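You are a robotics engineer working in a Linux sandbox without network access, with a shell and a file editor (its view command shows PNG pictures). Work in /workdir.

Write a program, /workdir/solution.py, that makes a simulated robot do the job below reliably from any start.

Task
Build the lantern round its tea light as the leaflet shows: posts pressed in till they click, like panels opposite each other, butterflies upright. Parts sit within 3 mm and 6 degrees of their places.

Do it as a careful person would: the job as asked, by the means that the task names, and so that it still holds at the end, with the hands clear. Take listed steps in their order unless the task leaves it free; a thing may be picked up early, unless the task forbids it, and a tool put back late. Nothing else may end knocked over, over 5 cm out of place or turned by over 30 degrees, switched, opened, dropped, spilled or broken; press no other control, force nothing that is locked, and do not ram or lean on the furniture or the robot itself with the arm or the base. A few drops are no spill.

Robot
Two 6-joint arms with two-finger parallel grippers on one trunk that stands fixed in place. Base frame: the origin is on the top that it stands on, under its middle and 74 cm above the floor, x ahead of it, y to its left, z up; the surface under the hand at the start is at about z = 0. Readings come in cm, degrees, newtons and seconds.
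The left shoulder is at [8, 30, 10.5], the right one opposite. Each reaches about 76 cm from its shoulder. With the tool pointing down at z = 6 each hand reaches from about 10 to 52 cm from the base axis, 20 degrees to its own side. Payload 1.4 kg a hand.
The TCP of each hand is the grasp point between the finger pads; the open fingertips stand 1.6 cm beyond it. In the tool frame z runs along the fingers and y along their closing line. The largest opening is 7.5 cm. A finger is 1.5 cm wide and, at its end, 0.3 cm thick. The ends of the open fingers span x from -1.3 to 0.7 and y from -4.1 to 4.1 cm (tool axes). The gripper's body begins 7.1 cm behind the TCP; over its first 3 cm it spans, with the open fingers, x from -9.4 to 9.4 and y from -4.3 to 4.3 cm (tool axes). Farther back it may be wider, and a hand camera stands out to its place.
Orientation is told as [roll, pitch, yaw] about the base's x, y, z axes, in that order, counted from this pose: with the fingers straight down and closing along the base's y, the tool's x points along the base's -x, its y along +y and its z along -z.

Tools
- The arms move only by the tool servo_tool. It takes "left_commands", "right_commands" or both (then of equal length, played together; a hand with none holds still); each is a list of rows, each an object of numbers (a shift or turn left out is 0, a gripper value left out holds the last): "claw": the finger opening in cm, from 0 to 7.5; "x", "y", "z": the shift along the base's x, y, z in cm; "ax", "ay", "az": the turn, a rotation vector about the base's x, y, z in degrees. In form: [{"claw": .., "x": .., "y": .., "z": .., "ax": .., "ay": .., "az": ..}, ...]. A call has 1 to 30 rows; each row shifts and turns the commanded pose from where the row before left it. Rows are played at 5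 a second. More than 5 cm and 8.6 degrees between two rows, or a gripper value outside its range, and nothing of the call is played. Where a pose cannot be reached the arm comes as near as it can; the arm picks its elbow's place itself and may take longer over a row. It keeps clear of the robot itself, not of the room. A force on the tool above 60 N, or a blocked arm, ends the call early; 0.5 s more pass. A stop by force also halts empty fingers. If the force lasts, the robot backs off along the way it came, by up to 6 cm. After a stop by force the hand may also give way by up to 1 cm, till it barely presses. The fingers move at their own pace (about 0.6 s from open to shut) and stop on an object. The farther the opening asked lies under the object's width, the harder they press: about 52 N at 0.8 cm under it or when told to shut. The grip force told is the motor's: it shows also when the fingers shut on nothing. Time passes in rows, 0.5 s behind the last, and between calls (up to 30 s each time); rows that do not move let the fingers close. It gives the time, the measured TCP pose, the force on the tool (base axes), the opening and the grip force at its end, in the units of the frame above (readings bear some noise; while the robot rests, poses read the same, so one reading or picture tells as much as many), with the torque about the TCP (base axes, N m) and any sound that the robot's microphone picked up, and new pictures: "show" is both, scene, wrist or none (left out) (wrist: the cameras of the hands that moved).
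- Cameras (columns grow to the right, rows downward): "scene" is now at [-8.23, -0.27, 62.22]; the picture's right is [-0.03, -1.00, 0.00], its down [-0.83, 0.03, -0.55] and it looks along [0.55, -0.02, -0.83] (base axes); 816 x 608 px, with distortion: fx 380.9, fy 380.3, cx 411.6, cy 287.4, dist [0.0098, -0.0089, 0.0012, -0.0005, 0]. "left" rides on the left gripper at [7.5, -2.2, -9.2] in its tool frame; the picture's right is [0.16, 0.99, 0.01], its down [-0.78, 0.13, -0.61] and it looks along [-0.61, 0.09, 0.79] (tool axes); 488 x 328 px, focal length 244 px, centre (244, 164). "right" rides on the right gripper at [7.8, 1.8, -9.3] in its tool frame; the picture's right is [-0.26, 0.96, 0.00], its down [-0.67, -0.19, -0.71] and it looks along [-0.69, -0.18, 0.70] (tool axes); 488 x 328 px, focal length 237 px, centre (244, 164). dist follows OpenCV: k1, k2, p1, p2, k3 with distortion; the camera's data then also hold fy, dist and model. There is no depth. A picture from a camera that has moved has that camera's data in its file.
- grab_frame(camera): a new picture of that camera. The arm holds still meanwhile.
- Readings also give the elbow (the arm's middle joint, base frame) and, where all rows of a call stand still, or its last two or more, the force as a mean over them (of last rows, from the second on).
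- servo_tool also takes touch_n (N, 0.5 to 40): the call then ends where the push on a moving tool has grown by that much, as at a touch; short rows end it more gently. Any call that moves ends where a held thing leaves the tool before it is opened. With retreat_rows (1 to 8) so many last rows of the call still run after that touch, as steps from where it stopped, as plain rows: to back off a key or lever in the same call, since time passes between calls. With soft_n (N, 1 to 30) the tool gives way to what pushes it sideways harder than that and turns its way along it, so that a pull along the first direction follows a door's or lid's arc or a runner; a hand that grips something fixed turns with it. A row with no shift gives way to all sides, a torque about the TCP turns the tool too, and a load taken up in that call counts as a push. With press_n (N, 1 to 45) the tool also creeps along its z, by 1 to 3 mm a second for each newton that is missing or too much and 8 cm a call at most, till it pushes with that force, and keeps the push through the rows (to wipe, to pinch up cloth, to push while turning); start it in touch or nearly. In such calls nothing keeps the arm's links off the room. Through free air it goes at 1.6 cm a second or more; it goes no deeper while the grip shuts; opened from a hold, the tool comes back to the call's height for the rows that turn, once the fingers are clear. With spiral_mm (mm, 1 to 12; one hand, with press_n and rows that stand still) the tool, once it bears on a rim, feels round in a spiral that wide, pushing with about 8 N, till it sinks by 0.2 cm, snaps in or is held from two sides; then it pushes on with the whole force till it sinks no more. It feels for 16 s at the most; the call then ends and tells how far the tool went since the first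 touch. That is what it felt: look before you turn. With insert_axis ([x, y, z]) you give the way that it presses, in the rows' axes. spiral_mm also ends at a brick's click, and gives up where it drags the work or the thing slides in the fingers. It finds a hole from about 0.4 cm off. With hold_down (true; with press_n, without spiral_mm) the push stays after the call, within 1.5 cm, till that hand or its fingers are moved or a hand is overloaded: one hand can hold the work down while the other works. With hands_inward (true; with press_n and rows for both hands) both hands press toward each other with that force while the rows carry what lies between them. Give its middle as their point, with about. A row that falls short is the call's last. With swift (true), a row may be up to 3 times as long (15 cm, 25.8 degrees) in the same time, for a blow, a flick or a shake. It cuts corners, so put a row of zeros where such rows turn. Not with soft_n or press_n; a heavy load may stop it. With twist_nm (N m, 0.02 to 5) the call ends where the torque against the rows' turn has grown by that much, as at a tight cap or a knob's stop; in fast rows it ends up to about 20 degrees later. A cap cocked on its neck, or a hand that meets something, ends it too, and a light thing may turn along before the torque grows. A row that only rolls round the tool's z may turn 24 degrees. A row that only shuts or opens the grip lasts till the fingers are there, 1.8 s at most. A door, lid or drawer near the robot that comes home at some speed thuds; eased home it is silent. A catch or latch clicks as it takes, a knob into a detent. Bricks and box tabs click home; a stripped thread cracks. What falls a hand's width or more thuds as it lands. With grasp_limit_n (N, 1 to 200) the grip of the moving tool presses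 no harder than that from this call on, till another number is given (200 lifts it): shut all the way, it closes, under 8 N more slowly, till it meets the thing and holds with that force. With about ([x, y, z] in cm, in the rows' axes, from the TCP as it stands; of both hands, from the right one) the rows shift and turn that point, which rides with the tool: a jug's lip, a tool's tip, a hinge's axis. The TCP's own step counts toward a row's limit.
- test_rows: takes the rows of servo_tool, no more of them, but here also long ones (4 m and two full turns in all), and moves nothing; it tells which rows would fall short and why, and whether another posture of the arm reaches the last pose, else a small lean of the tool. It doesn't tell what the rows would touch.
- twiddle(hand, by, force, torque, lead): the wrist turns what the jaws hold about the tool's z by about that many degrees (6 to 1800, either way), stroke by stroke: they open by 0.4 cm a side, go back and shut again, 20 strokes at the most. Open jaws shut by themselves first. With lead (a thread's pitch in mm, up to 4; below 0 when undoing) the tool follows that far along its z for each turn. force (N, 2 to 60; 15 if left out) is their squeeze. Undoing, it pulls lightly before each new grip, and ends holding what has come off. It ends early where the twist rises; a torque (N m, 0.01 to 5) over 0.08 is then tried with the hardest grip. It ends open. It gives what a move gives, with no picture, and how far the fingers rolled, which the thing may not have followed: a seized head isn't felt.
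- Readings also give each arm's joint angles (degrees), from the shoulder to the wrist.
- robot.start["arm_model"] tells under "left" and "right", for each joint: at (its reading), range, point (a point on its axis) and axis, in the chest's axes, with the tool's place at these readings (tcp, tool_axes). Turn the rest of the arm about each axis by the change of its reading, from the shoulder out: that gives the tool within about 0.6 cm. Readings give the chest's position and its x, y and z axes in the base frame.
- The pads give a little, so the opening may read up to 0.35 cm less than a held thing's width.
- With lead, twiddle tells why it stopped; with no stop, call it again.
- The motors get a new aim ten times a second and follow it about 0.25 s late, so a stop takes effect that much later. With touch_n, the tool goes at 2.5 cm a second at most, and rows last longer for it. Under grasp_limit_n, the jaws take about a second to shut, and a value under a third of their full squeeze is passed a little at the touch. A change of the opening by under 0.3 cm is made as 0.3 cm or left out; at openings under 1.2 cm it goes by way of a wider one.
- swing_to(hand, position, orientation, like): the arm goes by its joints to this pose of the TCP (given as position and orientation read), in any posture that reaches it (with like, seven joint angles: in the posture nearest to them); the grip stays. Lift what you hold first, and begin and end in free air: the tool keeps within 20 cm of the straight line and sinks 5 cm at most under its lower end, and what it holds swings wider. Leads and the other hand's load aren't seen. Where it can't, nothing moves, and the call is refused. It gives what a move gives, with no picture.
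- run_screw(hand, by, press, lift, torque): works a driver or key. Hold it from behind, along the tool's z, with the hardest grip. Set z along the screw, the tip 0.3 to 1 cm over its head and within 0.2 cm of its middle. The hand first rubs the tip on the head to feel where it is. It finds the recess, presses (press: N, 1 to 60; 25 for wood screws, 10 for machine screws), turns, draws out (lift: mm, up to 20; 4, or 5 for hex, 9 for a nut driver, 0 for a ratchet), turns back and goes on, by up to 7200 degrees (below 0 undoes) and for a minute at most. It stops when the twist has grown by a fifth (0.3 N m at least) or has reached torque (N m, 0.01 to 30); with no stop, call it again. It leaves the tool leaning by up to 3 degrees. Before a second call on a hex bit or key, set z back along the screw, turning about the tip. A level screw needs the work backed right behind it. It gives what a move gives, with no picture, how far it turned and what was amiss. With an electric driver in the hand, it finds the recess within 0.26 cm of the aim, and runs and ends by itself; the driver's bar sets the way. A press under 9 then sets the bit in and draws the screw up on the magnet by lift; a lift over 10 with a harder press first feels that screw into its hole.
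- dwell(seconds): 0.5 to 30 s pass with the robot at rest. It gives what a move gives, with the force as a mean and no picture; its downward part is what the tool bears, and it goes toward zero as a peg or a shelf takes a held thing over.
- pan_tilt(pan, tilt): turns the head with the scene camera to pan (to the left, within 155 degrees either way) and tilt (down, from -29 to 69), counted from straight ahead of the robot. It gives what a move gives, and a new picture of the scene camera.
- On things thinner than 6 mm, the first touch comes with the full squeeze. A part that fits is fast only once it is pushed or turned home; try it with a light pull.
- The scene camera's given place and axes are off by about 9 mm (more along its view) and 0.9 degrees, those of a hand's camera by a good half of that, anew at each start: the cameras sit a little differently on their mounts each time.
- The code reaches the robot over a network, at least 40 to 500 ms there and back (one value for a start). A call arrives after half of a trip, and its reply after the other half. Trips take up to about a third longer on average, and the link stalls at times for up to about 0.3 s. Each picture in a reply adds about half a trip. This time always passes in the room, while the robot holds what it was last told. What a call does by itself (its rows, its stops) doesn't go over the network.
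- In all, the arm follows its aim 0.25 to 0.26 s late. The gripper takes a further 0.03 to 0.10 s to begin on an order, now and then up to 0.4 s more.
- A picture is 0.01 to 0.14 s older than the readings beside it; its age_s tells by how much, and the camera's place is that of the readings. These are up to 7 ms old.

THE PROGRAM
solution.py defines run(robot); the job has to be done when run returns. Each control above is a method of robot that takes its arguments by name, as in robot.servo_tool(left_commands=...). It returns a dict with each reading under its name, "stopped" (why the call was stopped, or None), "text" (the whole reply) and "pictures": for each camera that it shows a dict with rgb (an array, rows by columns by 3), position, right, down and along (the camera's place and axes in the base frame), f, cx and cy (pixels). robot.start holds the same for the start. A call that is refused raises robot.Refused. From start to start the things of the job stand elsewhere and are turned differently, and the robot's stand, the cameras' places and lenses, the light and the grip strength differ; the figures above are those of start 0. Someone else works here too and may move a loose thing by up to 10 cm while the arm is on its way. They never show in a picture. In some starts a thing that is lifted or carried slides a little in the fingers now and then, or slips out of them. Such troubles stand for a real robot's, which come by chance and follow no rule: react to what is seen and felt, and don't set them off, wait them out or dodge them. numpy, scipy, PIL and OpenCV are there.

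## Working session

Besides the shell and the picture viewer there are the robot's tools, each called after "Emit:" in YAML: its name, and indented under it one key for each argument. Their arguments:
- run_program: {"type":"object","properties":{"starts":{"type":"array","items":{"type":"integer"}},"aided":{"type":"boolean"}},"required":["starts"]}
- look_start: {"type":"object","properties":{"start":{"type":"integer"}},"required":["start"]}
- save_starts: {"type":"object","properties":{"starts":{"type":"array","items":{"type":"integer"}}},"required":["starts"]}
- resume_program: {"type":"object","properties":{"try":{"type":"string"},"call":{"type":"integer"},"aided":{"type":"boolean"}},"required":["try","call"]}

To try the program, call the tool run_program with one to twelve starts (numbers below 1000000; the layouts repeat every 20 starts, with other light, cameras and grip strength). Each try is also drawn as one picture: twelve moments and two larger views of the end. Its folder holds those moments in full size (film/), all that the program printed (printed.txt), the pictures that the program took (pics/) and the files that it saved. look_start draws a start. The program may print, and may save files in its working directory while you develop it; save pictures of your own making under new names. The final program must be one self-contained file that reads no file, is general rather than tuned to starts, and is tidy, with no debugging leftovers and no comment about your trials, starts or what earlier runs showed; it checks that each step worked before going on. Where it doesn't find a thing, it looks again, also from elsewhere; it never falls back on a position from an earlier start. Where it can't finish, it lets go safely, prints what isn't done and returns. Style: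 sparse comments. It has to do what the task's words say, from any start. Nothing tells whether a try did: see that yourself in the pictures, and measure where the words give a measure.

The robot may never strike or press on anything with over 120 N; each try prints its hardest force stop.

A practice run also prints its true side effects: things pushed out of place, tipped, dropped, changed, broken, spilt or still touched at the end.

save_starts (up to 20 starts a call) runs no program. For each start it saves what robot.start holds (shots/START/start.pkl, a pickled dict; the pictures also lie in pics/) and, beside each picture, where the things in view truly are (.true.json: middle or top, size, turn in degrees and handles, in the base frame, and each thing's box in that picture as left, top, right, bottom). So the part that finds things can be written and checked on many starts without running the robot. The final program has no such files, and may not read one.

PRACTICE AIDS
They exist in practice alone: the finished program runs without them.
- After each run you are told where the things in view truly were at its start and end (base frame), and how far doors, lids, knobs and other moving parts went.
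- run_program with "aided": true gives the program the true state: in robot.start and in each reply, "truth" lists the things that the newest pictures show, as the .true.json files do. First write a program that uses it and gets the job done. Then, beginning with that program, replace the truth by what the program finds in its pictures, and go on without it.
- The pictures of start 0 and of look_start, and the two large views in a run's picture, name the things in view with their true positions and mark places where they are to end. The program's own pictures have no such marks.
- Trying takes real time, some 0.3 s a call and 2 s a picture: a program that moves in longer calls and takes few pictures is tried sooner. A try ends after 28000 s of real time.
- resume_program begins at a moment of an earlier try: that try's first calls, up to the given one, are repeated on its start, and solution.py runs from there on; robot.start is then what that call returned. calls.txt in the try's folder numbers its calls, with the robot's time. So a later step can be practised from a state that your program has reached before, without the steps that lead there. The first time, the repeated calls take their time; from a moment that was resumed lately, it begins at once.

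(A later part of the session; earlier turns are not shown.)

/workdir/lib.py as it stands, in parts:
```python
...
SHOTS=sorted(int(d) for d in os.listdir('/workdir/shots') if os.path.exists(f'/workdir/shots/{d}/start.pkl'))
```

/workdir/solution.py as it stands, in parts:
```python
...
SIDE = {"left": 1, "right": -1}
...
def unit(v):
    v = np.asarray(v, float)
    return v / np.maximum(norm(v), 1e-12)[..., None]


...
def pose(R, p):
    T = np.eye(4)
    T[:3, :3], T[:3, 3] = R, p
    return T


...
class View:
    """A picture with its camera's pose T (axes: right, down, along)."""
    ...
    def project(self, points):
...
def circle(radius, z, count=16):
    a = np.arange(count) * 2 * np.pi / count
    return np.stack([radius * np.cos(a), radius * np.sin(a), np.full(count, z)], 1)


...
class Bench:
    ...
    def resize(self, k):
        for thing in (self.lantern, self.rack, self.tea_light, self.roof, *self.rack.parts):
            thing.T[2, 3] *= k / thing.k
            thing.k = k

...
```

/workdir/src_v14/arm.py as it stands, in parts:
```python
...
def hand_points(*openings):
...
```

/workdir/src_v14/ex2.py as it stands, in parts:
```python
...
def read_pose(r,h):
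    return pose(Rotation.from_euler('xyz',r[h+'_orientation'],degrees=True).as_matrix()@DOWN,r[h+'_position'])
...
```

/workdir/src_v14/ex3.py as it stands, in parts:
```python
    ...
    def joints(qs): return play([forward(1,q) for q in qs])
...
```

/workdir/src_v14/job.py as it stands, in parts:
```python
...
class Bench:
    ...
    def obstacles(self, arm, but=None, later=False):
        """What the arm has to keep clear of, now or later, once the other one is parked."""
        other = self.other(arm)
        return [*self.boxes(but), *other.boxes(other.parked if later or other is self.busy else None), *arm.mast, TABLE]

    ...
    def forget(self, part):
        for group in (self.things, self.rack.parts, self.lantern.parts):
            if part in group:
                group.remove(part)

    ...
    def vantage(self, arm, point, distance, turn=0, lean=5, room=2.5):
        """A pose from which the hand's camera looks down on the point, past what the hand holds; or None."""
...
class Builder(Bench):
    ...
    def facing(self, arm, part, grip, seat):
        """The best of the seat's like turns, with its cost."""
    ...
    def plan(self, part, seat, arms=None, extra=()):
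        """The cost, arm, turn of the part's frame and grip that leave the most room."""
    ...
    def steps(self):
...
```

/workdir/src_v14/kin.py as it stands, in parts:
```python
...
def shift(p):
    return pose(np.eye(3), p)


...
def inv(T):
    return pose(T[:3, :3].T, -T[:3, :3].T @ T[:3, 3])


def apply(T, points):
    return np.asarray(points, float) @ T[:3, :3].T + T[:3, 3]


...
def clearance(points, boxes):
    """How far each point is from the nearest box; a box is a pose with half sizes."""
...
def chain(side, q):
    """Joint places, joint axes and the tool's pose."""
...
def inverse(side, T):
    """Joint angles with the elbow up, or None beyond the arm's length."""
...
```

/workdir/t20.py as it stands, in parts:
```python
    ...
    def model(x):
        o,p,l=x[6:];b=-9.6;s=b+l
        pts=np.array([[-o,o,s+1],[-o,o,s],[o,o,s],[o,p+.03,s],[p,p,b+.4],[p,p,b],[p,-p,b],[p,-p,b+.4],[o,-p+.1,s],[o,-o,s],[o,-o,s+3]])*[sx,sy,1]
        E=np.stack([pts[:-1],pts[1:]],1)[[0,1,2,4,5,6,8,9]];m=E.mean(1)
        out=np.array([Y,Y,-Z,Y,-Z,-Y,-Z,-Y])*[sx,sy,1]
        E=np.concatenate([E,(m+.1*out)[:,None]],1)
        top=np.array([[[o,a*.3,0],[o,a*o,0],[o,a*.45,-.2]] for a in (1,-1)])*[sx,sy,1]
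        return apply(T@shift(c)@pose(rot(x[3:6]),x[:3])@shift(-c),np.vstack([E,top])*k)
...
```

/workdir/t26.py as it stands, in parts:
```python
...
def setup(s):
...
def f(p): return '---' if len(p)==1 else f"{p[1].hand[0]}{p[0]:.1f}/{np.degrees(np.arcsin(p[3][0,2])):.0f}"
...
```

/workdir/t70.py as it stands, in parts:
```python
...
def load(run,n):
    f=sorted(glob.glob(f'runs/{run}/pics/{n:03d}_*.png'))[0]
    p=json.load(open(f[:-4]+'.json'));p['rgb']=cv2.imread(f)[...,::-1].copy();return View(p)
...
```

View /workdir/v/b.png

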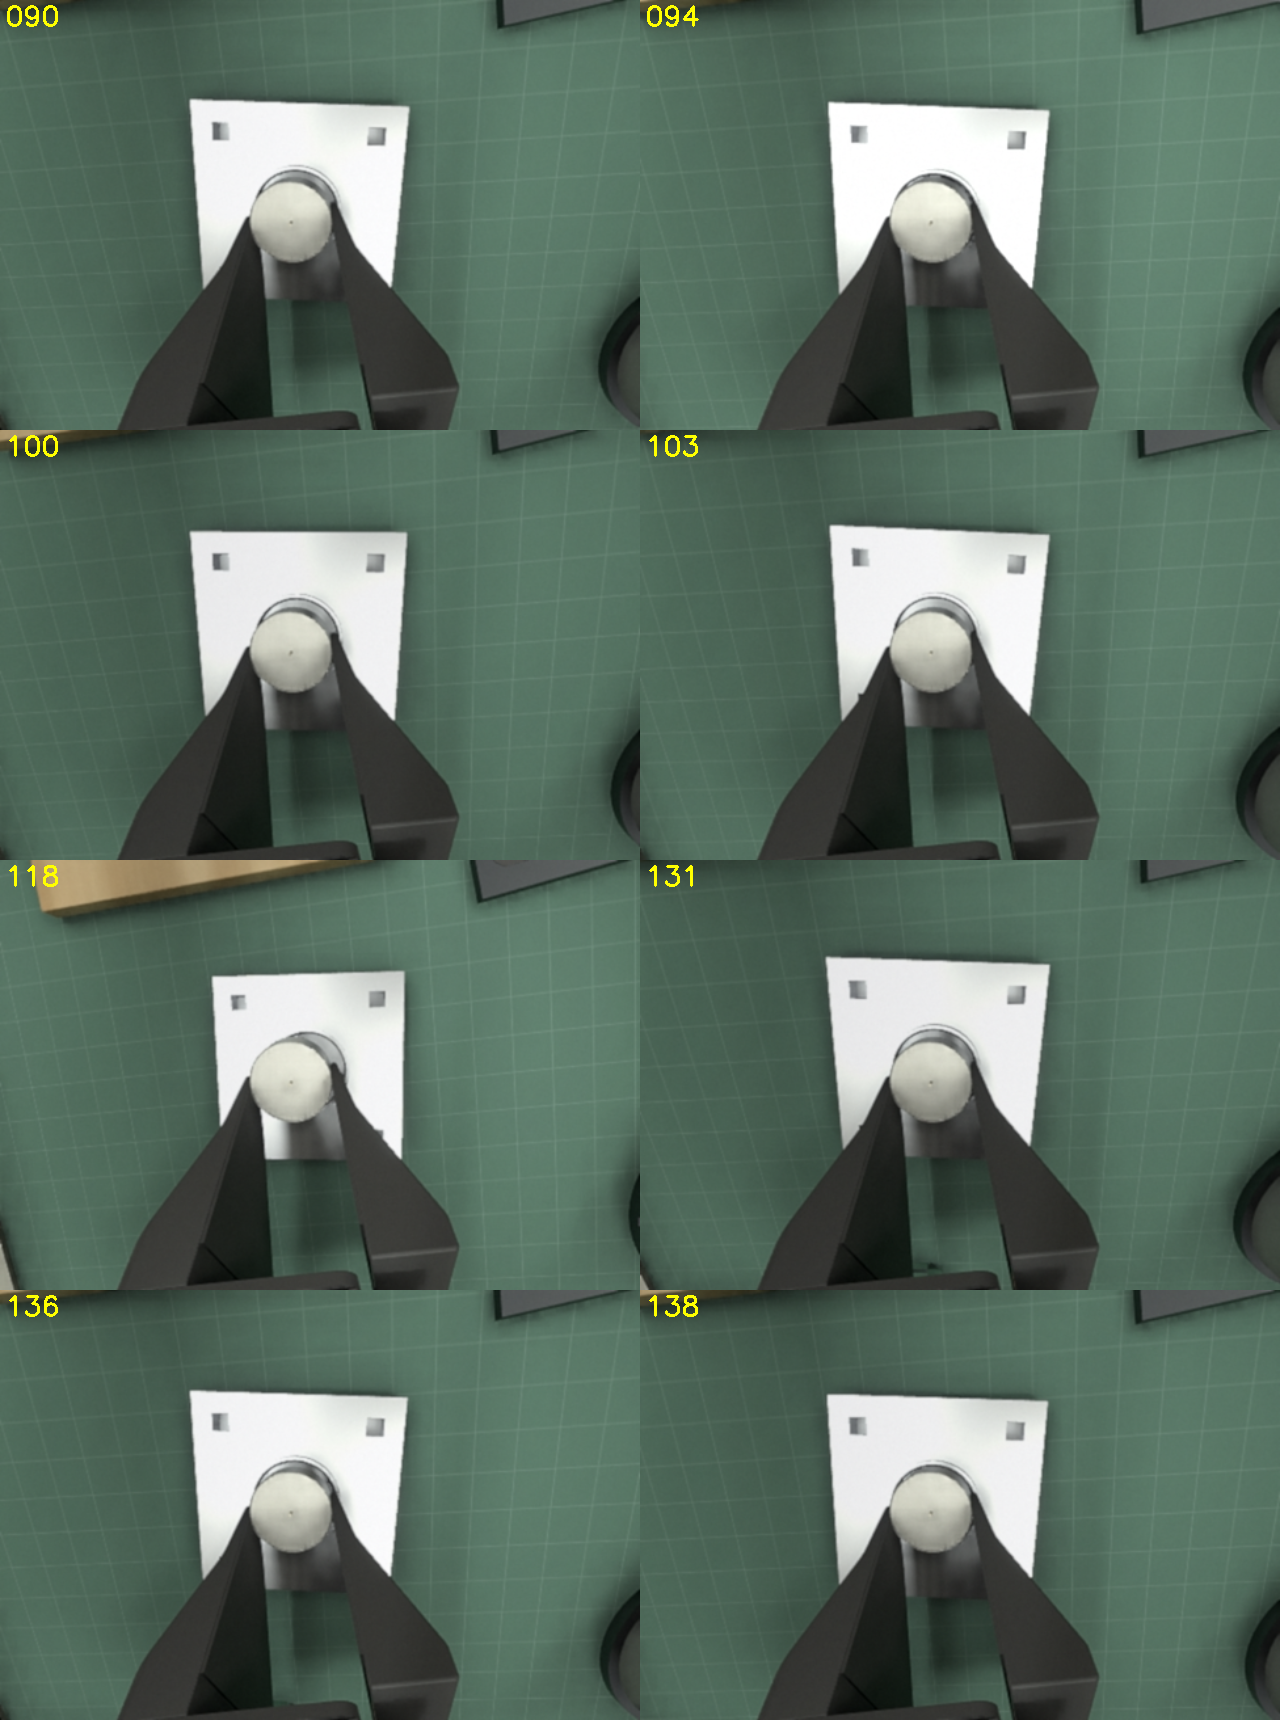

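View /workdir/v/c.png

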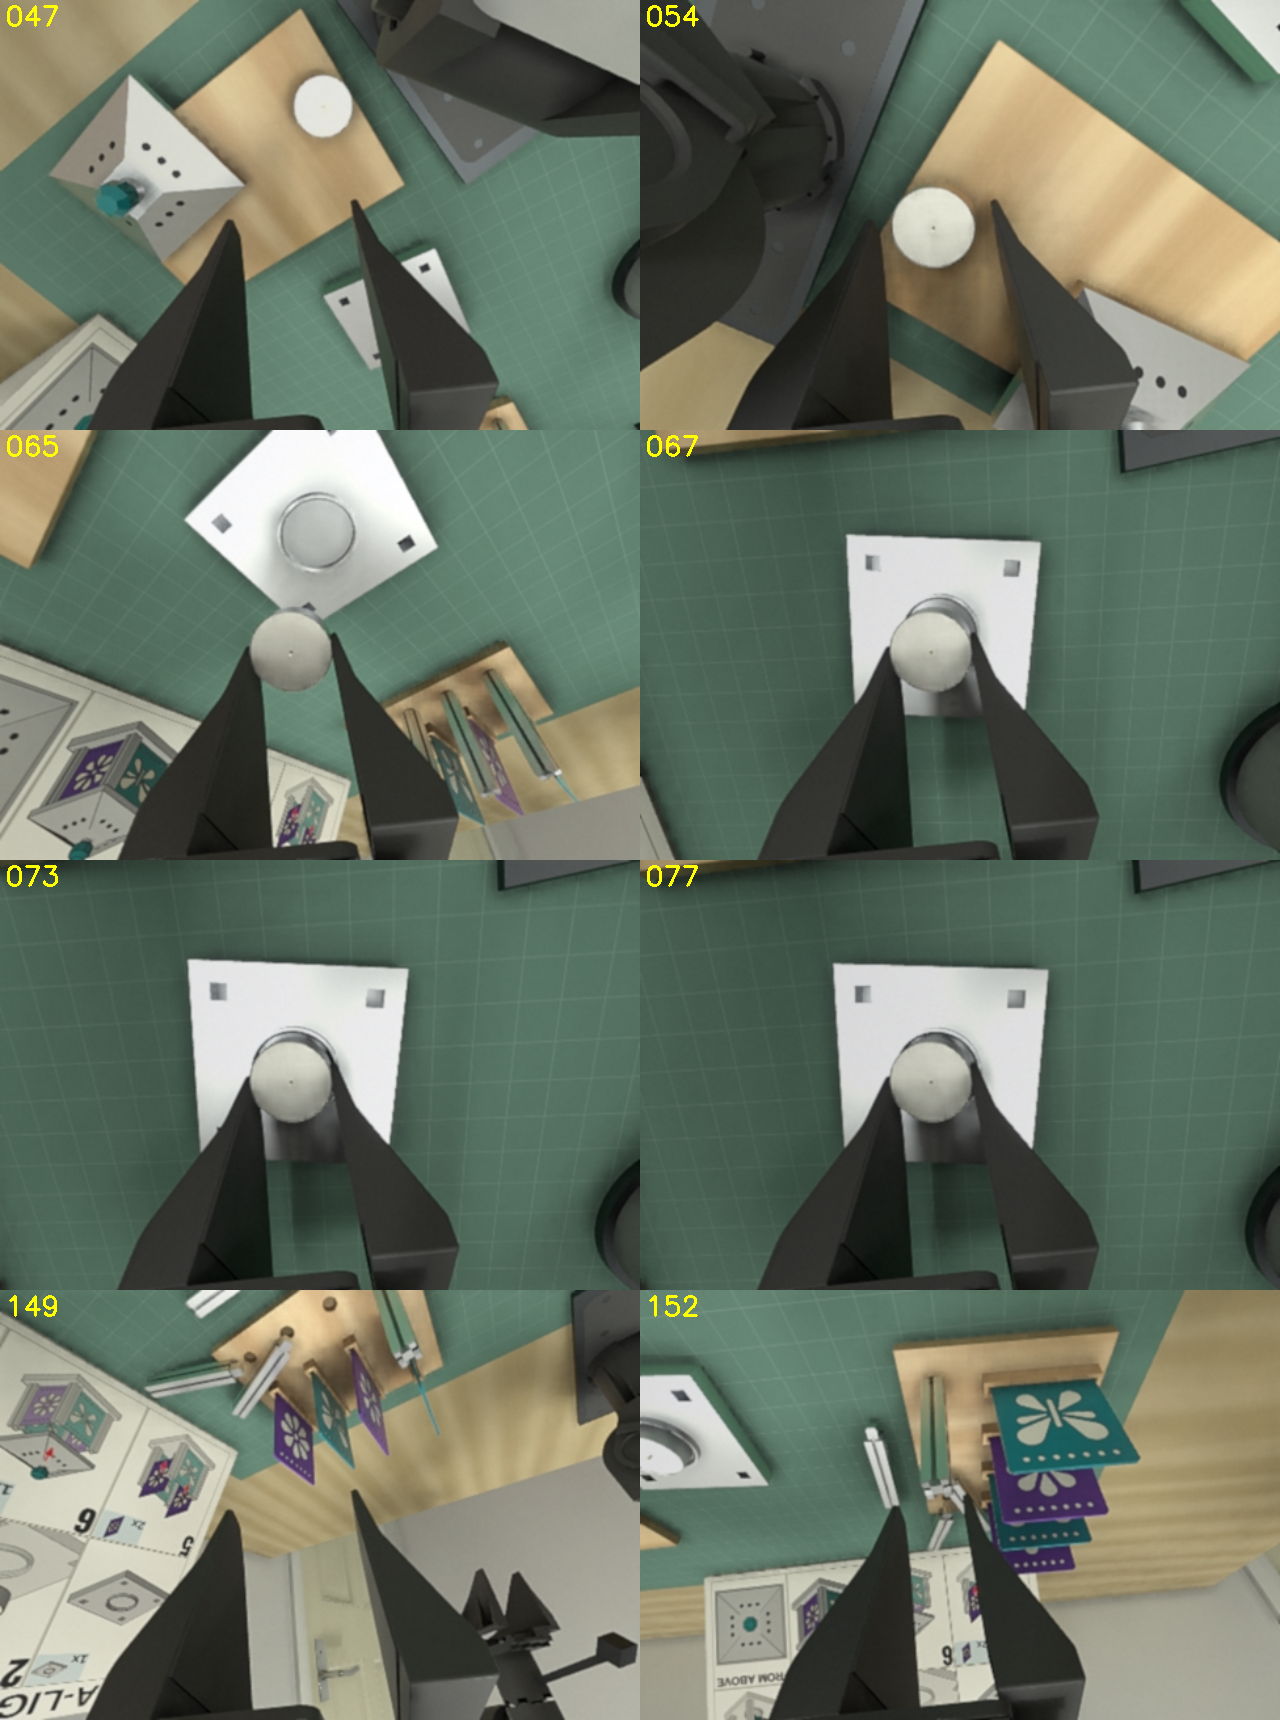

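```bash
cd /workdir && cat runs/054_start225/pics/077_right.json; echo; cat > t105.py <<'E'
import json,sys,numpy as np,cv2
import solution as S
from solution import *
np.set_printoptions(precision=2,suppress=True,linewidth=150)
d='runs/054_start225/pics/'
def cam(n):
    j=json.load(open(d+n+'.json'))
    u,_,vt=np.linalg.svd(np.array([j[k] for k in ('right','down','along')]).T)
    return pose(u@vt,j['position']),j
print(cam('000_right')[1])
E
python3 t105.py; ls shots | head -70 | tr '\n' ' '
python3 - <<'E'
import cv2,numpy as np
d='/workdir/runs/054_start225/film/'
ims=[cv2.imread(d+f) for f in ('02_126s.png',)]
cv2.imwrite('/workdir/v/b.png',cv2.resize(ims[0][40:260,140:460],None,fx=3.2,fy=3.2,interpolation=cv2.INTER_CUBIC))
E
```

```text
{"position": [19.81, -15.65, 16.58], "right": [-0.9796, 0.2003, -0.0161], "down": [0.195, 0.9667, 0.1656], "along": [0.0487, 0.159, -0.9861], "f": 234.4, "cx": 244.0, "cy": 164.0, "age_s": 0.04}
{'position': [31.51, -27.81, 22.15], 'right': [0.1729, 0.984, 0.0447], 'down': [0.774, -0.1638, 0.6116], 'along': [0.6091, -0.0711, -0.7899], 'f': 234.4, 'cx': 244.0, 'cy': 164.0, 'age_s': 0.035}
0 1 10 11 12 127 129 13 14 15 16 17 19 2 20 21 22 23 24 25 26 27 28 29 3 30 31 32 33 34 35 36 37 39 4 40 41 42 43 44 45 46 47 48 49 5 50 51 52 53 54 55 56 57 6 7 8 9 
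```

View /workdir/v/b.png

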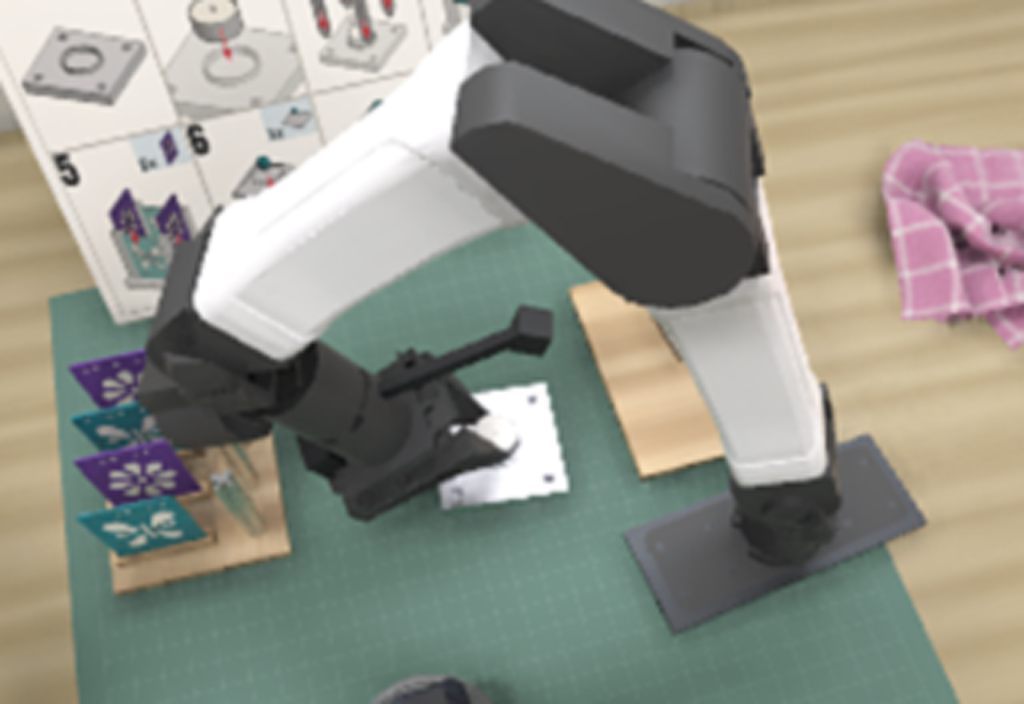

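Emit:
save_starts:
  starts: [225]

```text
shots/225: start.pkl, pics/000_scene.true.json, pics/000_right.true.json, pics/000_left.true.json
```

```bash
cd /workdir && cat >> t105.py <<'E'
import pickle
st=pickle.load(open('shots/225/start.pkl','rb'))
mount=inv(read_pose(st,'right'))@cam('000_right')[0]
print('mount',mount[:3,3])
k=0.97
posts=[np.array(p) for p in ([21.1,6.2,4.4],[24.9,5.6,4.4],[28.7,5.0,4.4],[32.6,4.4,4.4])]
boxes=[(shift(p),np.array([.63,.63,4.8*k])) for p in posts]
for n in ('065','067','073','077','081','090','094','100','103','118','131','136','138','144','147','149'):
    T=cam(n+'_right')[0]@inv(mount)
    q=inverse(-1,T)
    places,turns,_=chain(-1,q)
    limbs=np.vstack([np.linspace(places[2],places[3],7),places[4],apply(T,[-4.4,0,-12.5])])
    hp=hand_points(3.6)
    c=clearance(apply(T,hp),boxes)
    print(n,'tcp',T[:3,3],'q',q.round(0),'limb',(clearance(limbs,boxes)-4.5).round(1)[-3:],'hand',c.min().round(1),hp[c.argmin()])
    if n in('077','136'):
        print('   p3',places[3],'p4',places[4])
        for p in posts: print('   post top in tool',apply(inv(T),p+Z*4.8*k))
E
python3 t105.py | tail -n +2; python3 - <<'E'
import pickle
st=pickle.load(open('/workdir/shots/225/start.pkl','rb'))
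print(st['arm_model']['right'])
E
```

```text
mount [ 8.31  1.74 -9.46]
065 tcp [ 23.54 -13.24   8.6 ] q [ 44.   3. 111.  65.  89.  -5.] limb [23.5 17.6 14.6] hand 10.7 [-9.4  4.3 -7.1]
067 tcp [ 21.2  -13.05   5.82] q [ 61.  24. 102.  80. 101. -25.] limb [11.9  7.   5.8] hand 4.8 [ -9.4  -5.  -12.5]
073 tcp [ 21.16 -13.09   4.03] q [ 61.  24. 105.  75. 100. -26.] limb [10.6  6.   5.3] hand 4.1 [ -9.4  -5.  -12.5]
077 tcp [ 21.2  -13.02   4.22] q [ 61.  26. 103.  78. 101. -25.] limb [10.   5.5  4.8] hand 3.8 [ -9.4  -5.  -12.5]
   p3 [23.72  1.8  23.22] p4 [22.08 -1.14 16.63]
   post top in tool [-14.47   0.97 -13.51]
   post top in tool [-14.    -2.84 -13.41]
   post top in tool [-13.53  -6.66 -13.31]
   post top in tool [-13.06 -10.58 -13.21]
081 tcp [ 21.21 -13.11   3.88] q [ 61.  28. 103.  78. 102. -25.] limb [9.  4.7 4.4] hand 3.4 [ -9.4  -5.  -12.5]
090 tcp [ 21.23 -13.01   4.11] q [ 60.  25. 104.  76. 100. -26.] limb [10.5  5.9  5.1] hand 4.0 [ -9.4  -5.  -12.5]
094 tcp [ 21.19 -13.07   3.84] q [ 61.  27. 104.  77. 101. -26.] limb [9.7 5.3 4.7] hand 3.7 [ -9.4  -5.  -12.5]
100 tcp [ 21.31 -12.85   4.16] q [ 60.  27. 102.  78. 101. -24.] limb [9.9 5.3 4.6] hand 3.6 [ -9.4  -5.  -12.5]
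103 tcp [ 21.2  -12.87   4.14] q [ 61.  25. 104.  76. 100. -26.] limb [10.5  5.8  5.1] hand 3.9 [ -9.4  -5.  -12.5]
118 tcp [ 21.8  -12.88   5.39] q [ 60.  32.  96.  85. 103. -21.] limb [9.  4.2 3.7] hand 3.0 [ -9.4  -5.  -12.5]
131 tcp [ 21.24 -13.1    4.03] q [ 60.  23. 106.  74. 100. -26.] limb [11.1  6.5  5.6] hand 4.5 [ -9.4  -5.  -12.5]
136 tcp [ 21.24 -13.08   4.15] q [ 61.  25. 104.  77. 101. -25.] limb [10.3  5.8  5.1] hand 4.0 [ -9.4  -5.  -12.5]
   p3 [23.75  1.39 23.43] p4 [22.15 -1.44 16.78]
   post top in tool [-14.74   1.06 -13.32]
   post top in tool [-14.28  -2.76 -13.23]
   post top in tool [-13.81  -6.57 -13.14]
   post top in tool [-13.35 -10.49 -13.06]
138 tcp [ 21.23 -13.2    3.83] q [ 60.  26. 104.  77. 101. -25.] limb [9.7 5.3 4.8] hand 3.8 [ -9.4  -5.  -12.5]
144 tcp [ 21.22 -13.62   5.45] q [ 60.  27. 101.  82. 101. -24.] limb [10.3  5.8  5.2] hand 4.1 [ -9.4  -5.  -12.5]
147 tcp [ 22.47 -15.08  13.85] q [ 47.  -4. 105.  79.  86. -42.] limb [29.  22.8 19.5] hand 16.1 [-9.4 -4.3 -7.1]
149 tcp [27.2   0.53 18.82] q [54. 13. 75. 70. 87. -3.] limb [30.3 23.  19. ] hand 8.8 [0.55 2.08 1.6 ]
{'at': [0.53, 25.14, 0.0, 73.72, 81.7, 89.34, 0.75], 'range': [[-148.0, 173.0], [-88.0, 118.0], [0.0, 0.0], [2.0, 175.0], [-88.0, 88.0], [2.0, 178.0], [-118.0, 118.0]], 'point': [[6.0, -30.0, -4.09], [8.0, -29.98, 0.0], [8.0, -29.98, 0.0], [19.22, -29.88, 23.9], [44.35, -29.65, 26.06], [48.22, -29.61, 18.62], [44.24, -29.61, 15.13]], 'axis': [[0.0, 0.0, 1.0], [-0.0092, 1.0, 0.0], [0.0, 0.0, 0.0], [-0.0092, 1.0, 0.0], [-0.0092, 1.0, 0.0], [-0.9999, -0.0092, 0.0097], [-0.0098, 0.0114, -0.9999]], 'slides': [False, False, False, False, False, False, False], 'tcp': [39.71, -29.44, 2.07], 'tool_axes': [[-0.9999, 0.0039, 0.0099], [0.004, 0.9999, 0.0114], [-0.0098, 0.0114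, -0.9999]]}
```

```bash
cd /workdir && cat > t106.py <<'E'
import json,sys,glob,os,pickle,numpy as np,cv2
from solution import *
np.set_printoptions(precision=2,suppress=True,linewidth=150)
def load(f):
    j=json.load(open(f[:-3]+'json')); j['rgb']=cv2.imread(f)[...,::-1]; return j
def cam(j):
    u,_,vt=np.linalg.svd(np.array([j[k] for k in ('right','down','along')]).T)
    return pose(u@vt,j['position'])
st=pickle.load(open('shots/225/start.pkl','rb'))
d='runs/054_start225/pics/'
mounts={h:inv(read_pose(st,h))@cam(load(d+f'000_{h}.png')) for h in SIDE}
tiles=[]
for w,s in (('000_right','000'),('022_right','023'),('225_right','226'),('242_left','243'),('351_right','352'),('372_left','375'),('430_left','431'),('518_right','519'),('823_right','824')):
    h=w[4:];side=SIDE[h]
    T=cam(load(d+w+'.png'))@inv(mounts[h]);q=inverse(side,T)
    places,turns,_=chain(side,q)
    v=View(load(d+s+'_scene.png'))
    out=side*turns[4]
    down=unit(places[4]-places[3]); lat=np.cross(down,out)
    c=v.project(places[4]+out*3)
    S=4;R=55
    im=cv2.resize(cv2.getRectSubPix(np.ascontiguousarray(v.rgb[...,::-1]),(2*R,2*R),tuple(map(float,c))),None,fx=S,fy=S,interpolation=cv2.INTER_CUBIC)
    im=(255*(im/255.)**0.55).astype(np.uint8)
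    P=lambda p:((v.project(p)-c+R)*S).round().astype(np.int32)
    for x,col in ((4,(0,255,0)),(9.5,(0,0,255))):
        ring=places[4]+out*x+circle(3,0,24)[:,:2]@[down,lat]
        cv2.polylines(im,[P(ring)],True,col,1)
    cv2.polylines(im,[P(np.array([places[3],places[4],places[4]+out*9.5]))],False,(0,255,255),1)
    cv2.putText(im,s,(5,20),0,0.7,(0,255,255),2)
    tiles.append(im)
cv2.imwrite('v/b.png',np.vstack([np.hstack(tiles[i:i+3]) for i in range(0,9,3)]))
E
python3 t106.py
```

```text
(no output)
```

View /workdir/v/b.png

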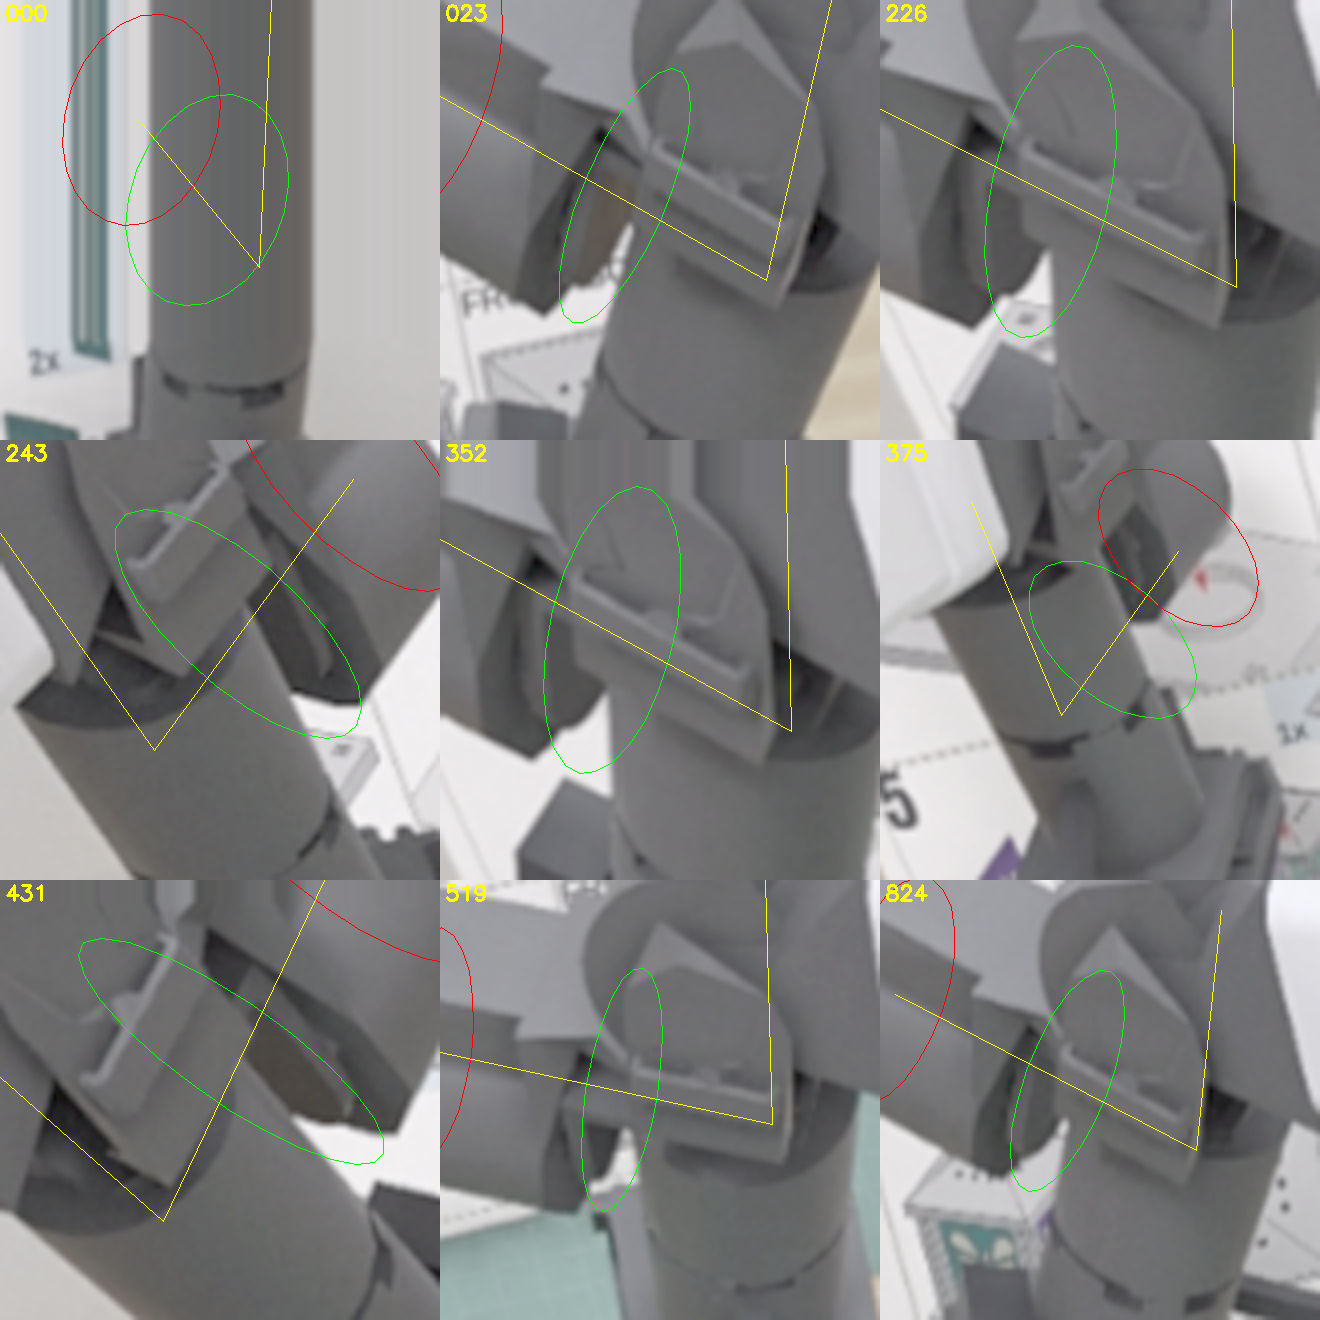

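```bash
cd /workdir && sed -i "s/S=4;R=55/S=2;R=110/; s/c=v.project(places\[4\]+out\*3)/c=v.project(places[4]+out*5)/; s/(('000_right','000'),('022_right'/(('022_right'/; s/('351_right','352'),('372_left','375'),//; s/range(0,9,3)/range(0,6,3)/" t106.py && python3 t106.py
```

```text
(no output)
```

View /workdir/v/b.png

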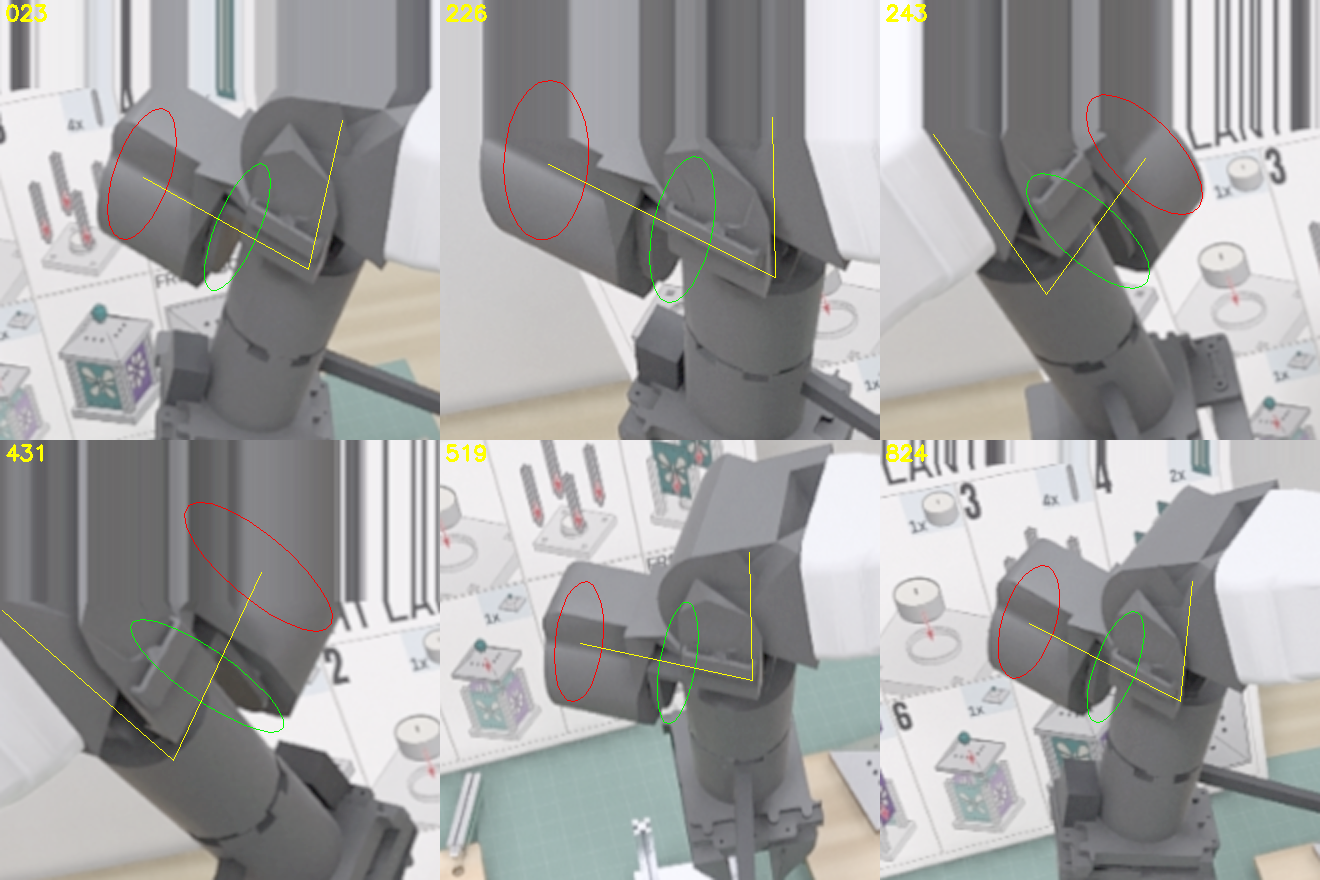

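```bash
cd /workdir && cat mock.py | head -60; grep -ln "panel_steps\|\.plan(" *.py | grep -v "final_\|solution" | xargs ls -lt | head -8; cat ed.py
```

```text
from lib import *
cls={c.__name__:c for c in (Leaflet,Lantern,Rack,Post,TeaLight,Roof)}
def builder(s):
    b=Builder.__new__(Builder);b.things=[];b.arms=[];b.held=None
    for c,n,T,kk,w in s['things']:
        if 'Lying' in c: continue
        t=Panel(T.copy(),kk,n.split()[-2]) if 'Panel' in c else cls[c](T.copy(),kk)
        if c=='Lantern': b.lantern=t
        if c=='Rack': b.rack=t
        if c=='Roof': b.roof=t
        (b.things if n==w else b.things[-1].parts).append(t)
    for r in s['arms']:
        a=Arm.__new__(Arm);a.hand=r['hand'];a.side=SIDE[a.hand];a.lens=View(r['pic'])
        a.model=Calibration(a.side,np.eye(4));vars(a.model).update(r['model'])
        a.refused,a.opening,a.claw,a.load,a.offers,a.q,a.lead=r['refused'],r['opening'],r['claw'],np.zeros((0,3)),None,r['q'],r['lead'];b.arms.append(a)
        if a.hand==s['busy']: b.busy=a
    return b
def sides(b): return [upright([0,0,0],yaw)@shift(np.array([0,SOCKET,BASE_TOP+Panel.height])*b.lantern.k) for yaw in (0,90,180,270)]
-rw-r--r-- 1 agent agent 1130 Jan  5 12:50 t90.py
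-rw-r--r-- 1 agent agent 2552 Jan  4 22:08 t26.py
-rw-r--r-- 1 agent agent 1151 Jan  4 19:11 t31.py
def sub(path,*pairs):
    path='/workdir/src/'+path+'.py';s=open(path).read()
    for a,b in pairs:
        assert s.count(a)==1,(path,a,s.count(a))
        s=s.replace(a,b)
    open(path,'w').write(s)

def swap(path,a,b,new):
    path='/workdir/src/'+path+'.py';s=open(path).read()
    i=s.index(a);j=s.index(b,i) if b else len(s)
    open(path,'w').write(s[:i]+new+s[j:])
```

```bash
cd /workdir && cat t26.py; echo ------; cat lib.py | head -60; echo -----; cat shots/225/pics/000_scene.true.json | head -c 900; nproc; grep -n "limbs\|def boxes" src/arm.py
```

```text
from lib import *
from multiprocessing import Pool
cv2.setNumThreads(1)
class Fake:
    def __init__(s,st): s.start=st
    def grab_frame(s,camera): return s.start
def setup(s):
    st=pickle.load(open(f'shots/{s}/start.pkl','rb'));b=Builder(Fake(st));T=json.load(open(f'shots/{s}/pics/000_scene.true.json'))['things']
    z0=T[0]['foot_top_z'][0];k=T[0]['size'][0]/10;b.lantern=Lantern(upright([*T[0]['centre'][:2],0],T[0]['yaw']),k);parts=[]
    for a in b.arms: a.model.x[14]=-z0;a.q=inverse(a.side,tool_pose([26, 44 * a.side, 17], 30 * a.side, 12))
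    for t in T:
        if 'yaw' not in t: continue
        P=upright([*t['centre'][:2],t['foot_top_z'][1]-z0],t['yaw']);n=t['name']
        if n.endswith('post'): parts.append(Post(P,k))
        if n.endswith('panel'): parts.append(Panel(P,k,n.split()[0]))
        if n.endswith('light'): b.tea_light=TeaLight(P,k)
        if n=='lantern roof': b.roof=Roof(P,k)
        if n.endswith('rack'): b.rack=Rack(P@shift(-Z*2.2*k),k)
        if n.endswith('leaflet'): leaf=Leaflet(upright([*t['centre'][:2],0],t['yaw']+90)@shift([-t['size'][1]/2,0,0]))
    b.rack.parts=parts;b.things=[b.lantern,b.rack,b.tea_light,b.roof,leaf]
    return b,k
def f(p): return '---' if len(p)==1 else f"{p[1].hand[0]}{p[0]:.1f}/{np.degrees(np.arcsin(p[3][0,2])):.0f}"
def g(b,q,p): return f(p)+('' if len(p)==1 else f"/{-apply(p[3],PAD)[2]:.0f}")
def one(s):
    b,k=setup(s);parts=b.rack.parts;tea,roof=b.tea_light,b.roof;o=f'{s:2d}';t0=time.time()
    def put(part,p,seat):
        for g in (b.things,b.rack.parts):
            if part in g: g.remove(part)
        part.T=b.lantern.T@seat;b.lantern.parts.append(part);b.busy=p[1]
    b.busy=b.arms[1];p=b.plan(tea,shift(Z*2.91*k));o+=' tea '+f(p)+''.join('-' if b.vantage(a,tea.T[:3,3],23) is None else '+' for a in b.arms)
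    if len(p)>1: put(tea,p,shift(Z*2.91*k))
    seats=sorted([shift((c*SOCKET+Z*POST_TOP)*k) for c in CORNERS],key=lambda T:-norm((b.lantern.T@T)[:2,3]-[6,30]));o+=' posts';b.busy=b.arms[0]
    for seat in seats:
        p,part=min(((b.plan(q,seat),q) for q in parts if q.name=='post'),key=lambda x:x[0][0]);o+=f(p)[0];put(part,p,seat)
    pan=sorted(parts,key=lambda p:p.T[0,3]);b.busy=b.arms[0]
    for yaw in (0,180,90,270): o+=' |'+' '.join(g(b,q,b.plan(q,upright([0,0,0],yaw)@shift(np.array([0,SOCKET,9.66])*k))) for q in (pan[0],pan[3]))
    b.busy=b.arms[1]
    return o+' roof '+f(b.plan(roof,shift(Z*14.75*k)))
if __name__=='__main__':
    for o in Pool(2).imap(one,[int(a) for a in sys.argv[1:]] or [s for s in SHOTS if s<20]): print(o)
------
exec(''.join(open(f'/workdir/src/{n}.py').read() for n in ('kin','view','calib','fit','things','arm','job','dev')))
import pickle,time,json,glob,os,sys
from plot import scatter
np.set_printoptions(linewidth=200,suppress=True,precision=2)
def mk(o):
    v=View(o['pic']);v.T=o['T']
    if 'mount' in o: v.tool=o['T']@inv(o['mount'])
    return v
def crop(v,c,hw,hh,k,segs=(),pts=(),gain=1.0,cols=None):
    M=np.array([[k,0,(hw-c[0])*k],[0,k,(hh-c[1])*k]],float)
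    im=cv2.warpAffine(np.clip(v.rgb[...,::-1]*gain,0,255).astype(np.uint8),M,(int(2*hw*k),int(2*hh*k)),flags=cv2.INTER_CUBIC)
    f=lambda uv:tuple(np.clip((M@np.r_[uv,1])*16,-1e6,1e6).astype(int).tolist())
    for s in segs:
        a,b=v.project(np.array(s));cv2.line(im,f(a),f(b),(0,0,255),1,cv2.LINE_AA,4)
    for p in pts: cv2.circle(im,f(p),16,(0,255,255),-1,cv2.LINE_AA,4)
    return im
def scene(s):
    st=pickle.load(open(f'/workdir/shots/{s}/start.pkl','rb'));v=View(st['pictures']['scene']);g=Grid(v);M=upright([0,0,0],g.heading());v.T=M@g.locate(inv(M)@v.T)[0]
    return v,json.load(open(f'/workdir/shots/{s}/pics/000_scene.true.json'))['things']
SHOTS=sorted(int(d) for d in os.listdir('/workdir/shots') if os.path.exists(f'/workdir/shots/{d}/start.pkl'))
-----
{"time_s": 0.0, "things": [{"name": "square lantern base", "centre": [20.5, -12.8, 0.3], "size": [9.6, 9.6, 1.9], "yaw": 77.0, "tilt": 0, "foot_top_z": [-0.6, 1.3], "box": [338, 243, 405, 306]}, {"name": "teal butterfly panel", "centre": [22.1, 12.8, 4.4], "size": [6.4, 0.2, 8.0], "yaw": -99.0, "tilt": 0, "foot_top_z": [0.5, 8.4], "box": [172, 295, 234, 325]}, {"name": "purple flower panel", "centre": [26.1, 12.1, 4.4], "size": [6.4, 0.2, 8.0], "yaw": -99.0, "tilt": 3, "foot_top_z": [0.5, 8.4], "box": [170, 270, 232, 301]}, {"name": "teal butterfly panel", "centre": [29.8, 11.6, 4.4], "size": [6.4, 0.2, 8.0], "yaw": -99.0, "tilt": 0, "foot_top_z": [0.5, 8.4], "box": [168, 250, 229, 276]}, {"name": "purple flower panel", "centre": [33.8, 11.0, 4.4], "size": [6.4, 0.2, 8.0], "yaw": -99.0, "tilt": 3, "foot_top_z": [0.5, 8.4], "box": [168, 225, 227, 256]}, {"name": "white wax tea light", "ce2
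150:        limbs = np.vstack([np.linspace(places[2], places[3], 7), places[4], apply(T, [-4.4, 0, -12.5])])
151:        far = clearance(apply(self.model.stand, np.vstack([points, limbs])), boxes)
157:    def boxes(self, q=None, opening=None):
```

```bash
cd /workdir && cat > t107.py <<'E'
from t26 import *
def motor(arm,T,boxes):
    q=arm.model.joints(T)
    if q is None: return 99
    places,turns,_=chain(arm.side,q+arm.model.x[:6])
    out=arm.side*turns[4];down=unit(places[4]-places[3]);lat=np.cross(down,out)
    pts=np.vstack([places[4]+out*x+circle(3.3,0,16)[:,:2]@[down,lat] for x in np.linspace(4,10.3,7)])
    return clearance(apply(arm.model.stand,pts),boxes).min()
def one(s):
    b,k=setup(s);b.busy=b.arms[1];o=f'{s:3d}';rec=[]
    for parts,seat in b.steps():
        p,part=min(((b.plan(q,seat),q) for q in parts),key=lambda x:x[0][0])
        if len(p)==1: o+=' '+part.name[:3]+':---';rec.append((part.name,np.inf,99,99,99))
        else:
            cost,arm,turn,grip=p;b.busy=arm
            boxes=b.obstacles(arm,part,later=True)
            side=b.facing(arm,part,grip,seat)[1]
            m1=motor(arm,part.T@turn@grip,boxes);m2=motor(arm,b.lantern.T@side@grip,boxes)
            v=b.vantage(arm,part.T[:3,3],21)
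            m3=motor(arm,v,boxes) if v is not None else -9
            o+=f' {part.name[:2]}:'+f(p)+(f'!({m1:.1f},{m2:.1f},{m3:.1f})' if min(m1,m2,m3)<1.5 else '')
            rec.append((part.name,cost,m1,m2,m3))
        b.forget(part);part.T=b.lantern.T@seat;b.lantern.parts.append(part)
    return s,o,rec
if __name__=='__main__':
    res={}
    for s,o,rec in Pool(2).imap(one,[int(a) for a in sys.argv[2:]] or SHOTS): print(o,flush=True);res[s]=rec
    pickle.dump(res,open(sys.argv[1],'wb'))
E
time python3 t107.py t107_old.pkl > t107_old.out; grep -c . t107_old.out; grep '!\|---' t107_old.out
```

```text
Still running in the background as job /tmp/bash_jobs.1000/180b2791e317 (pid 3896).
```

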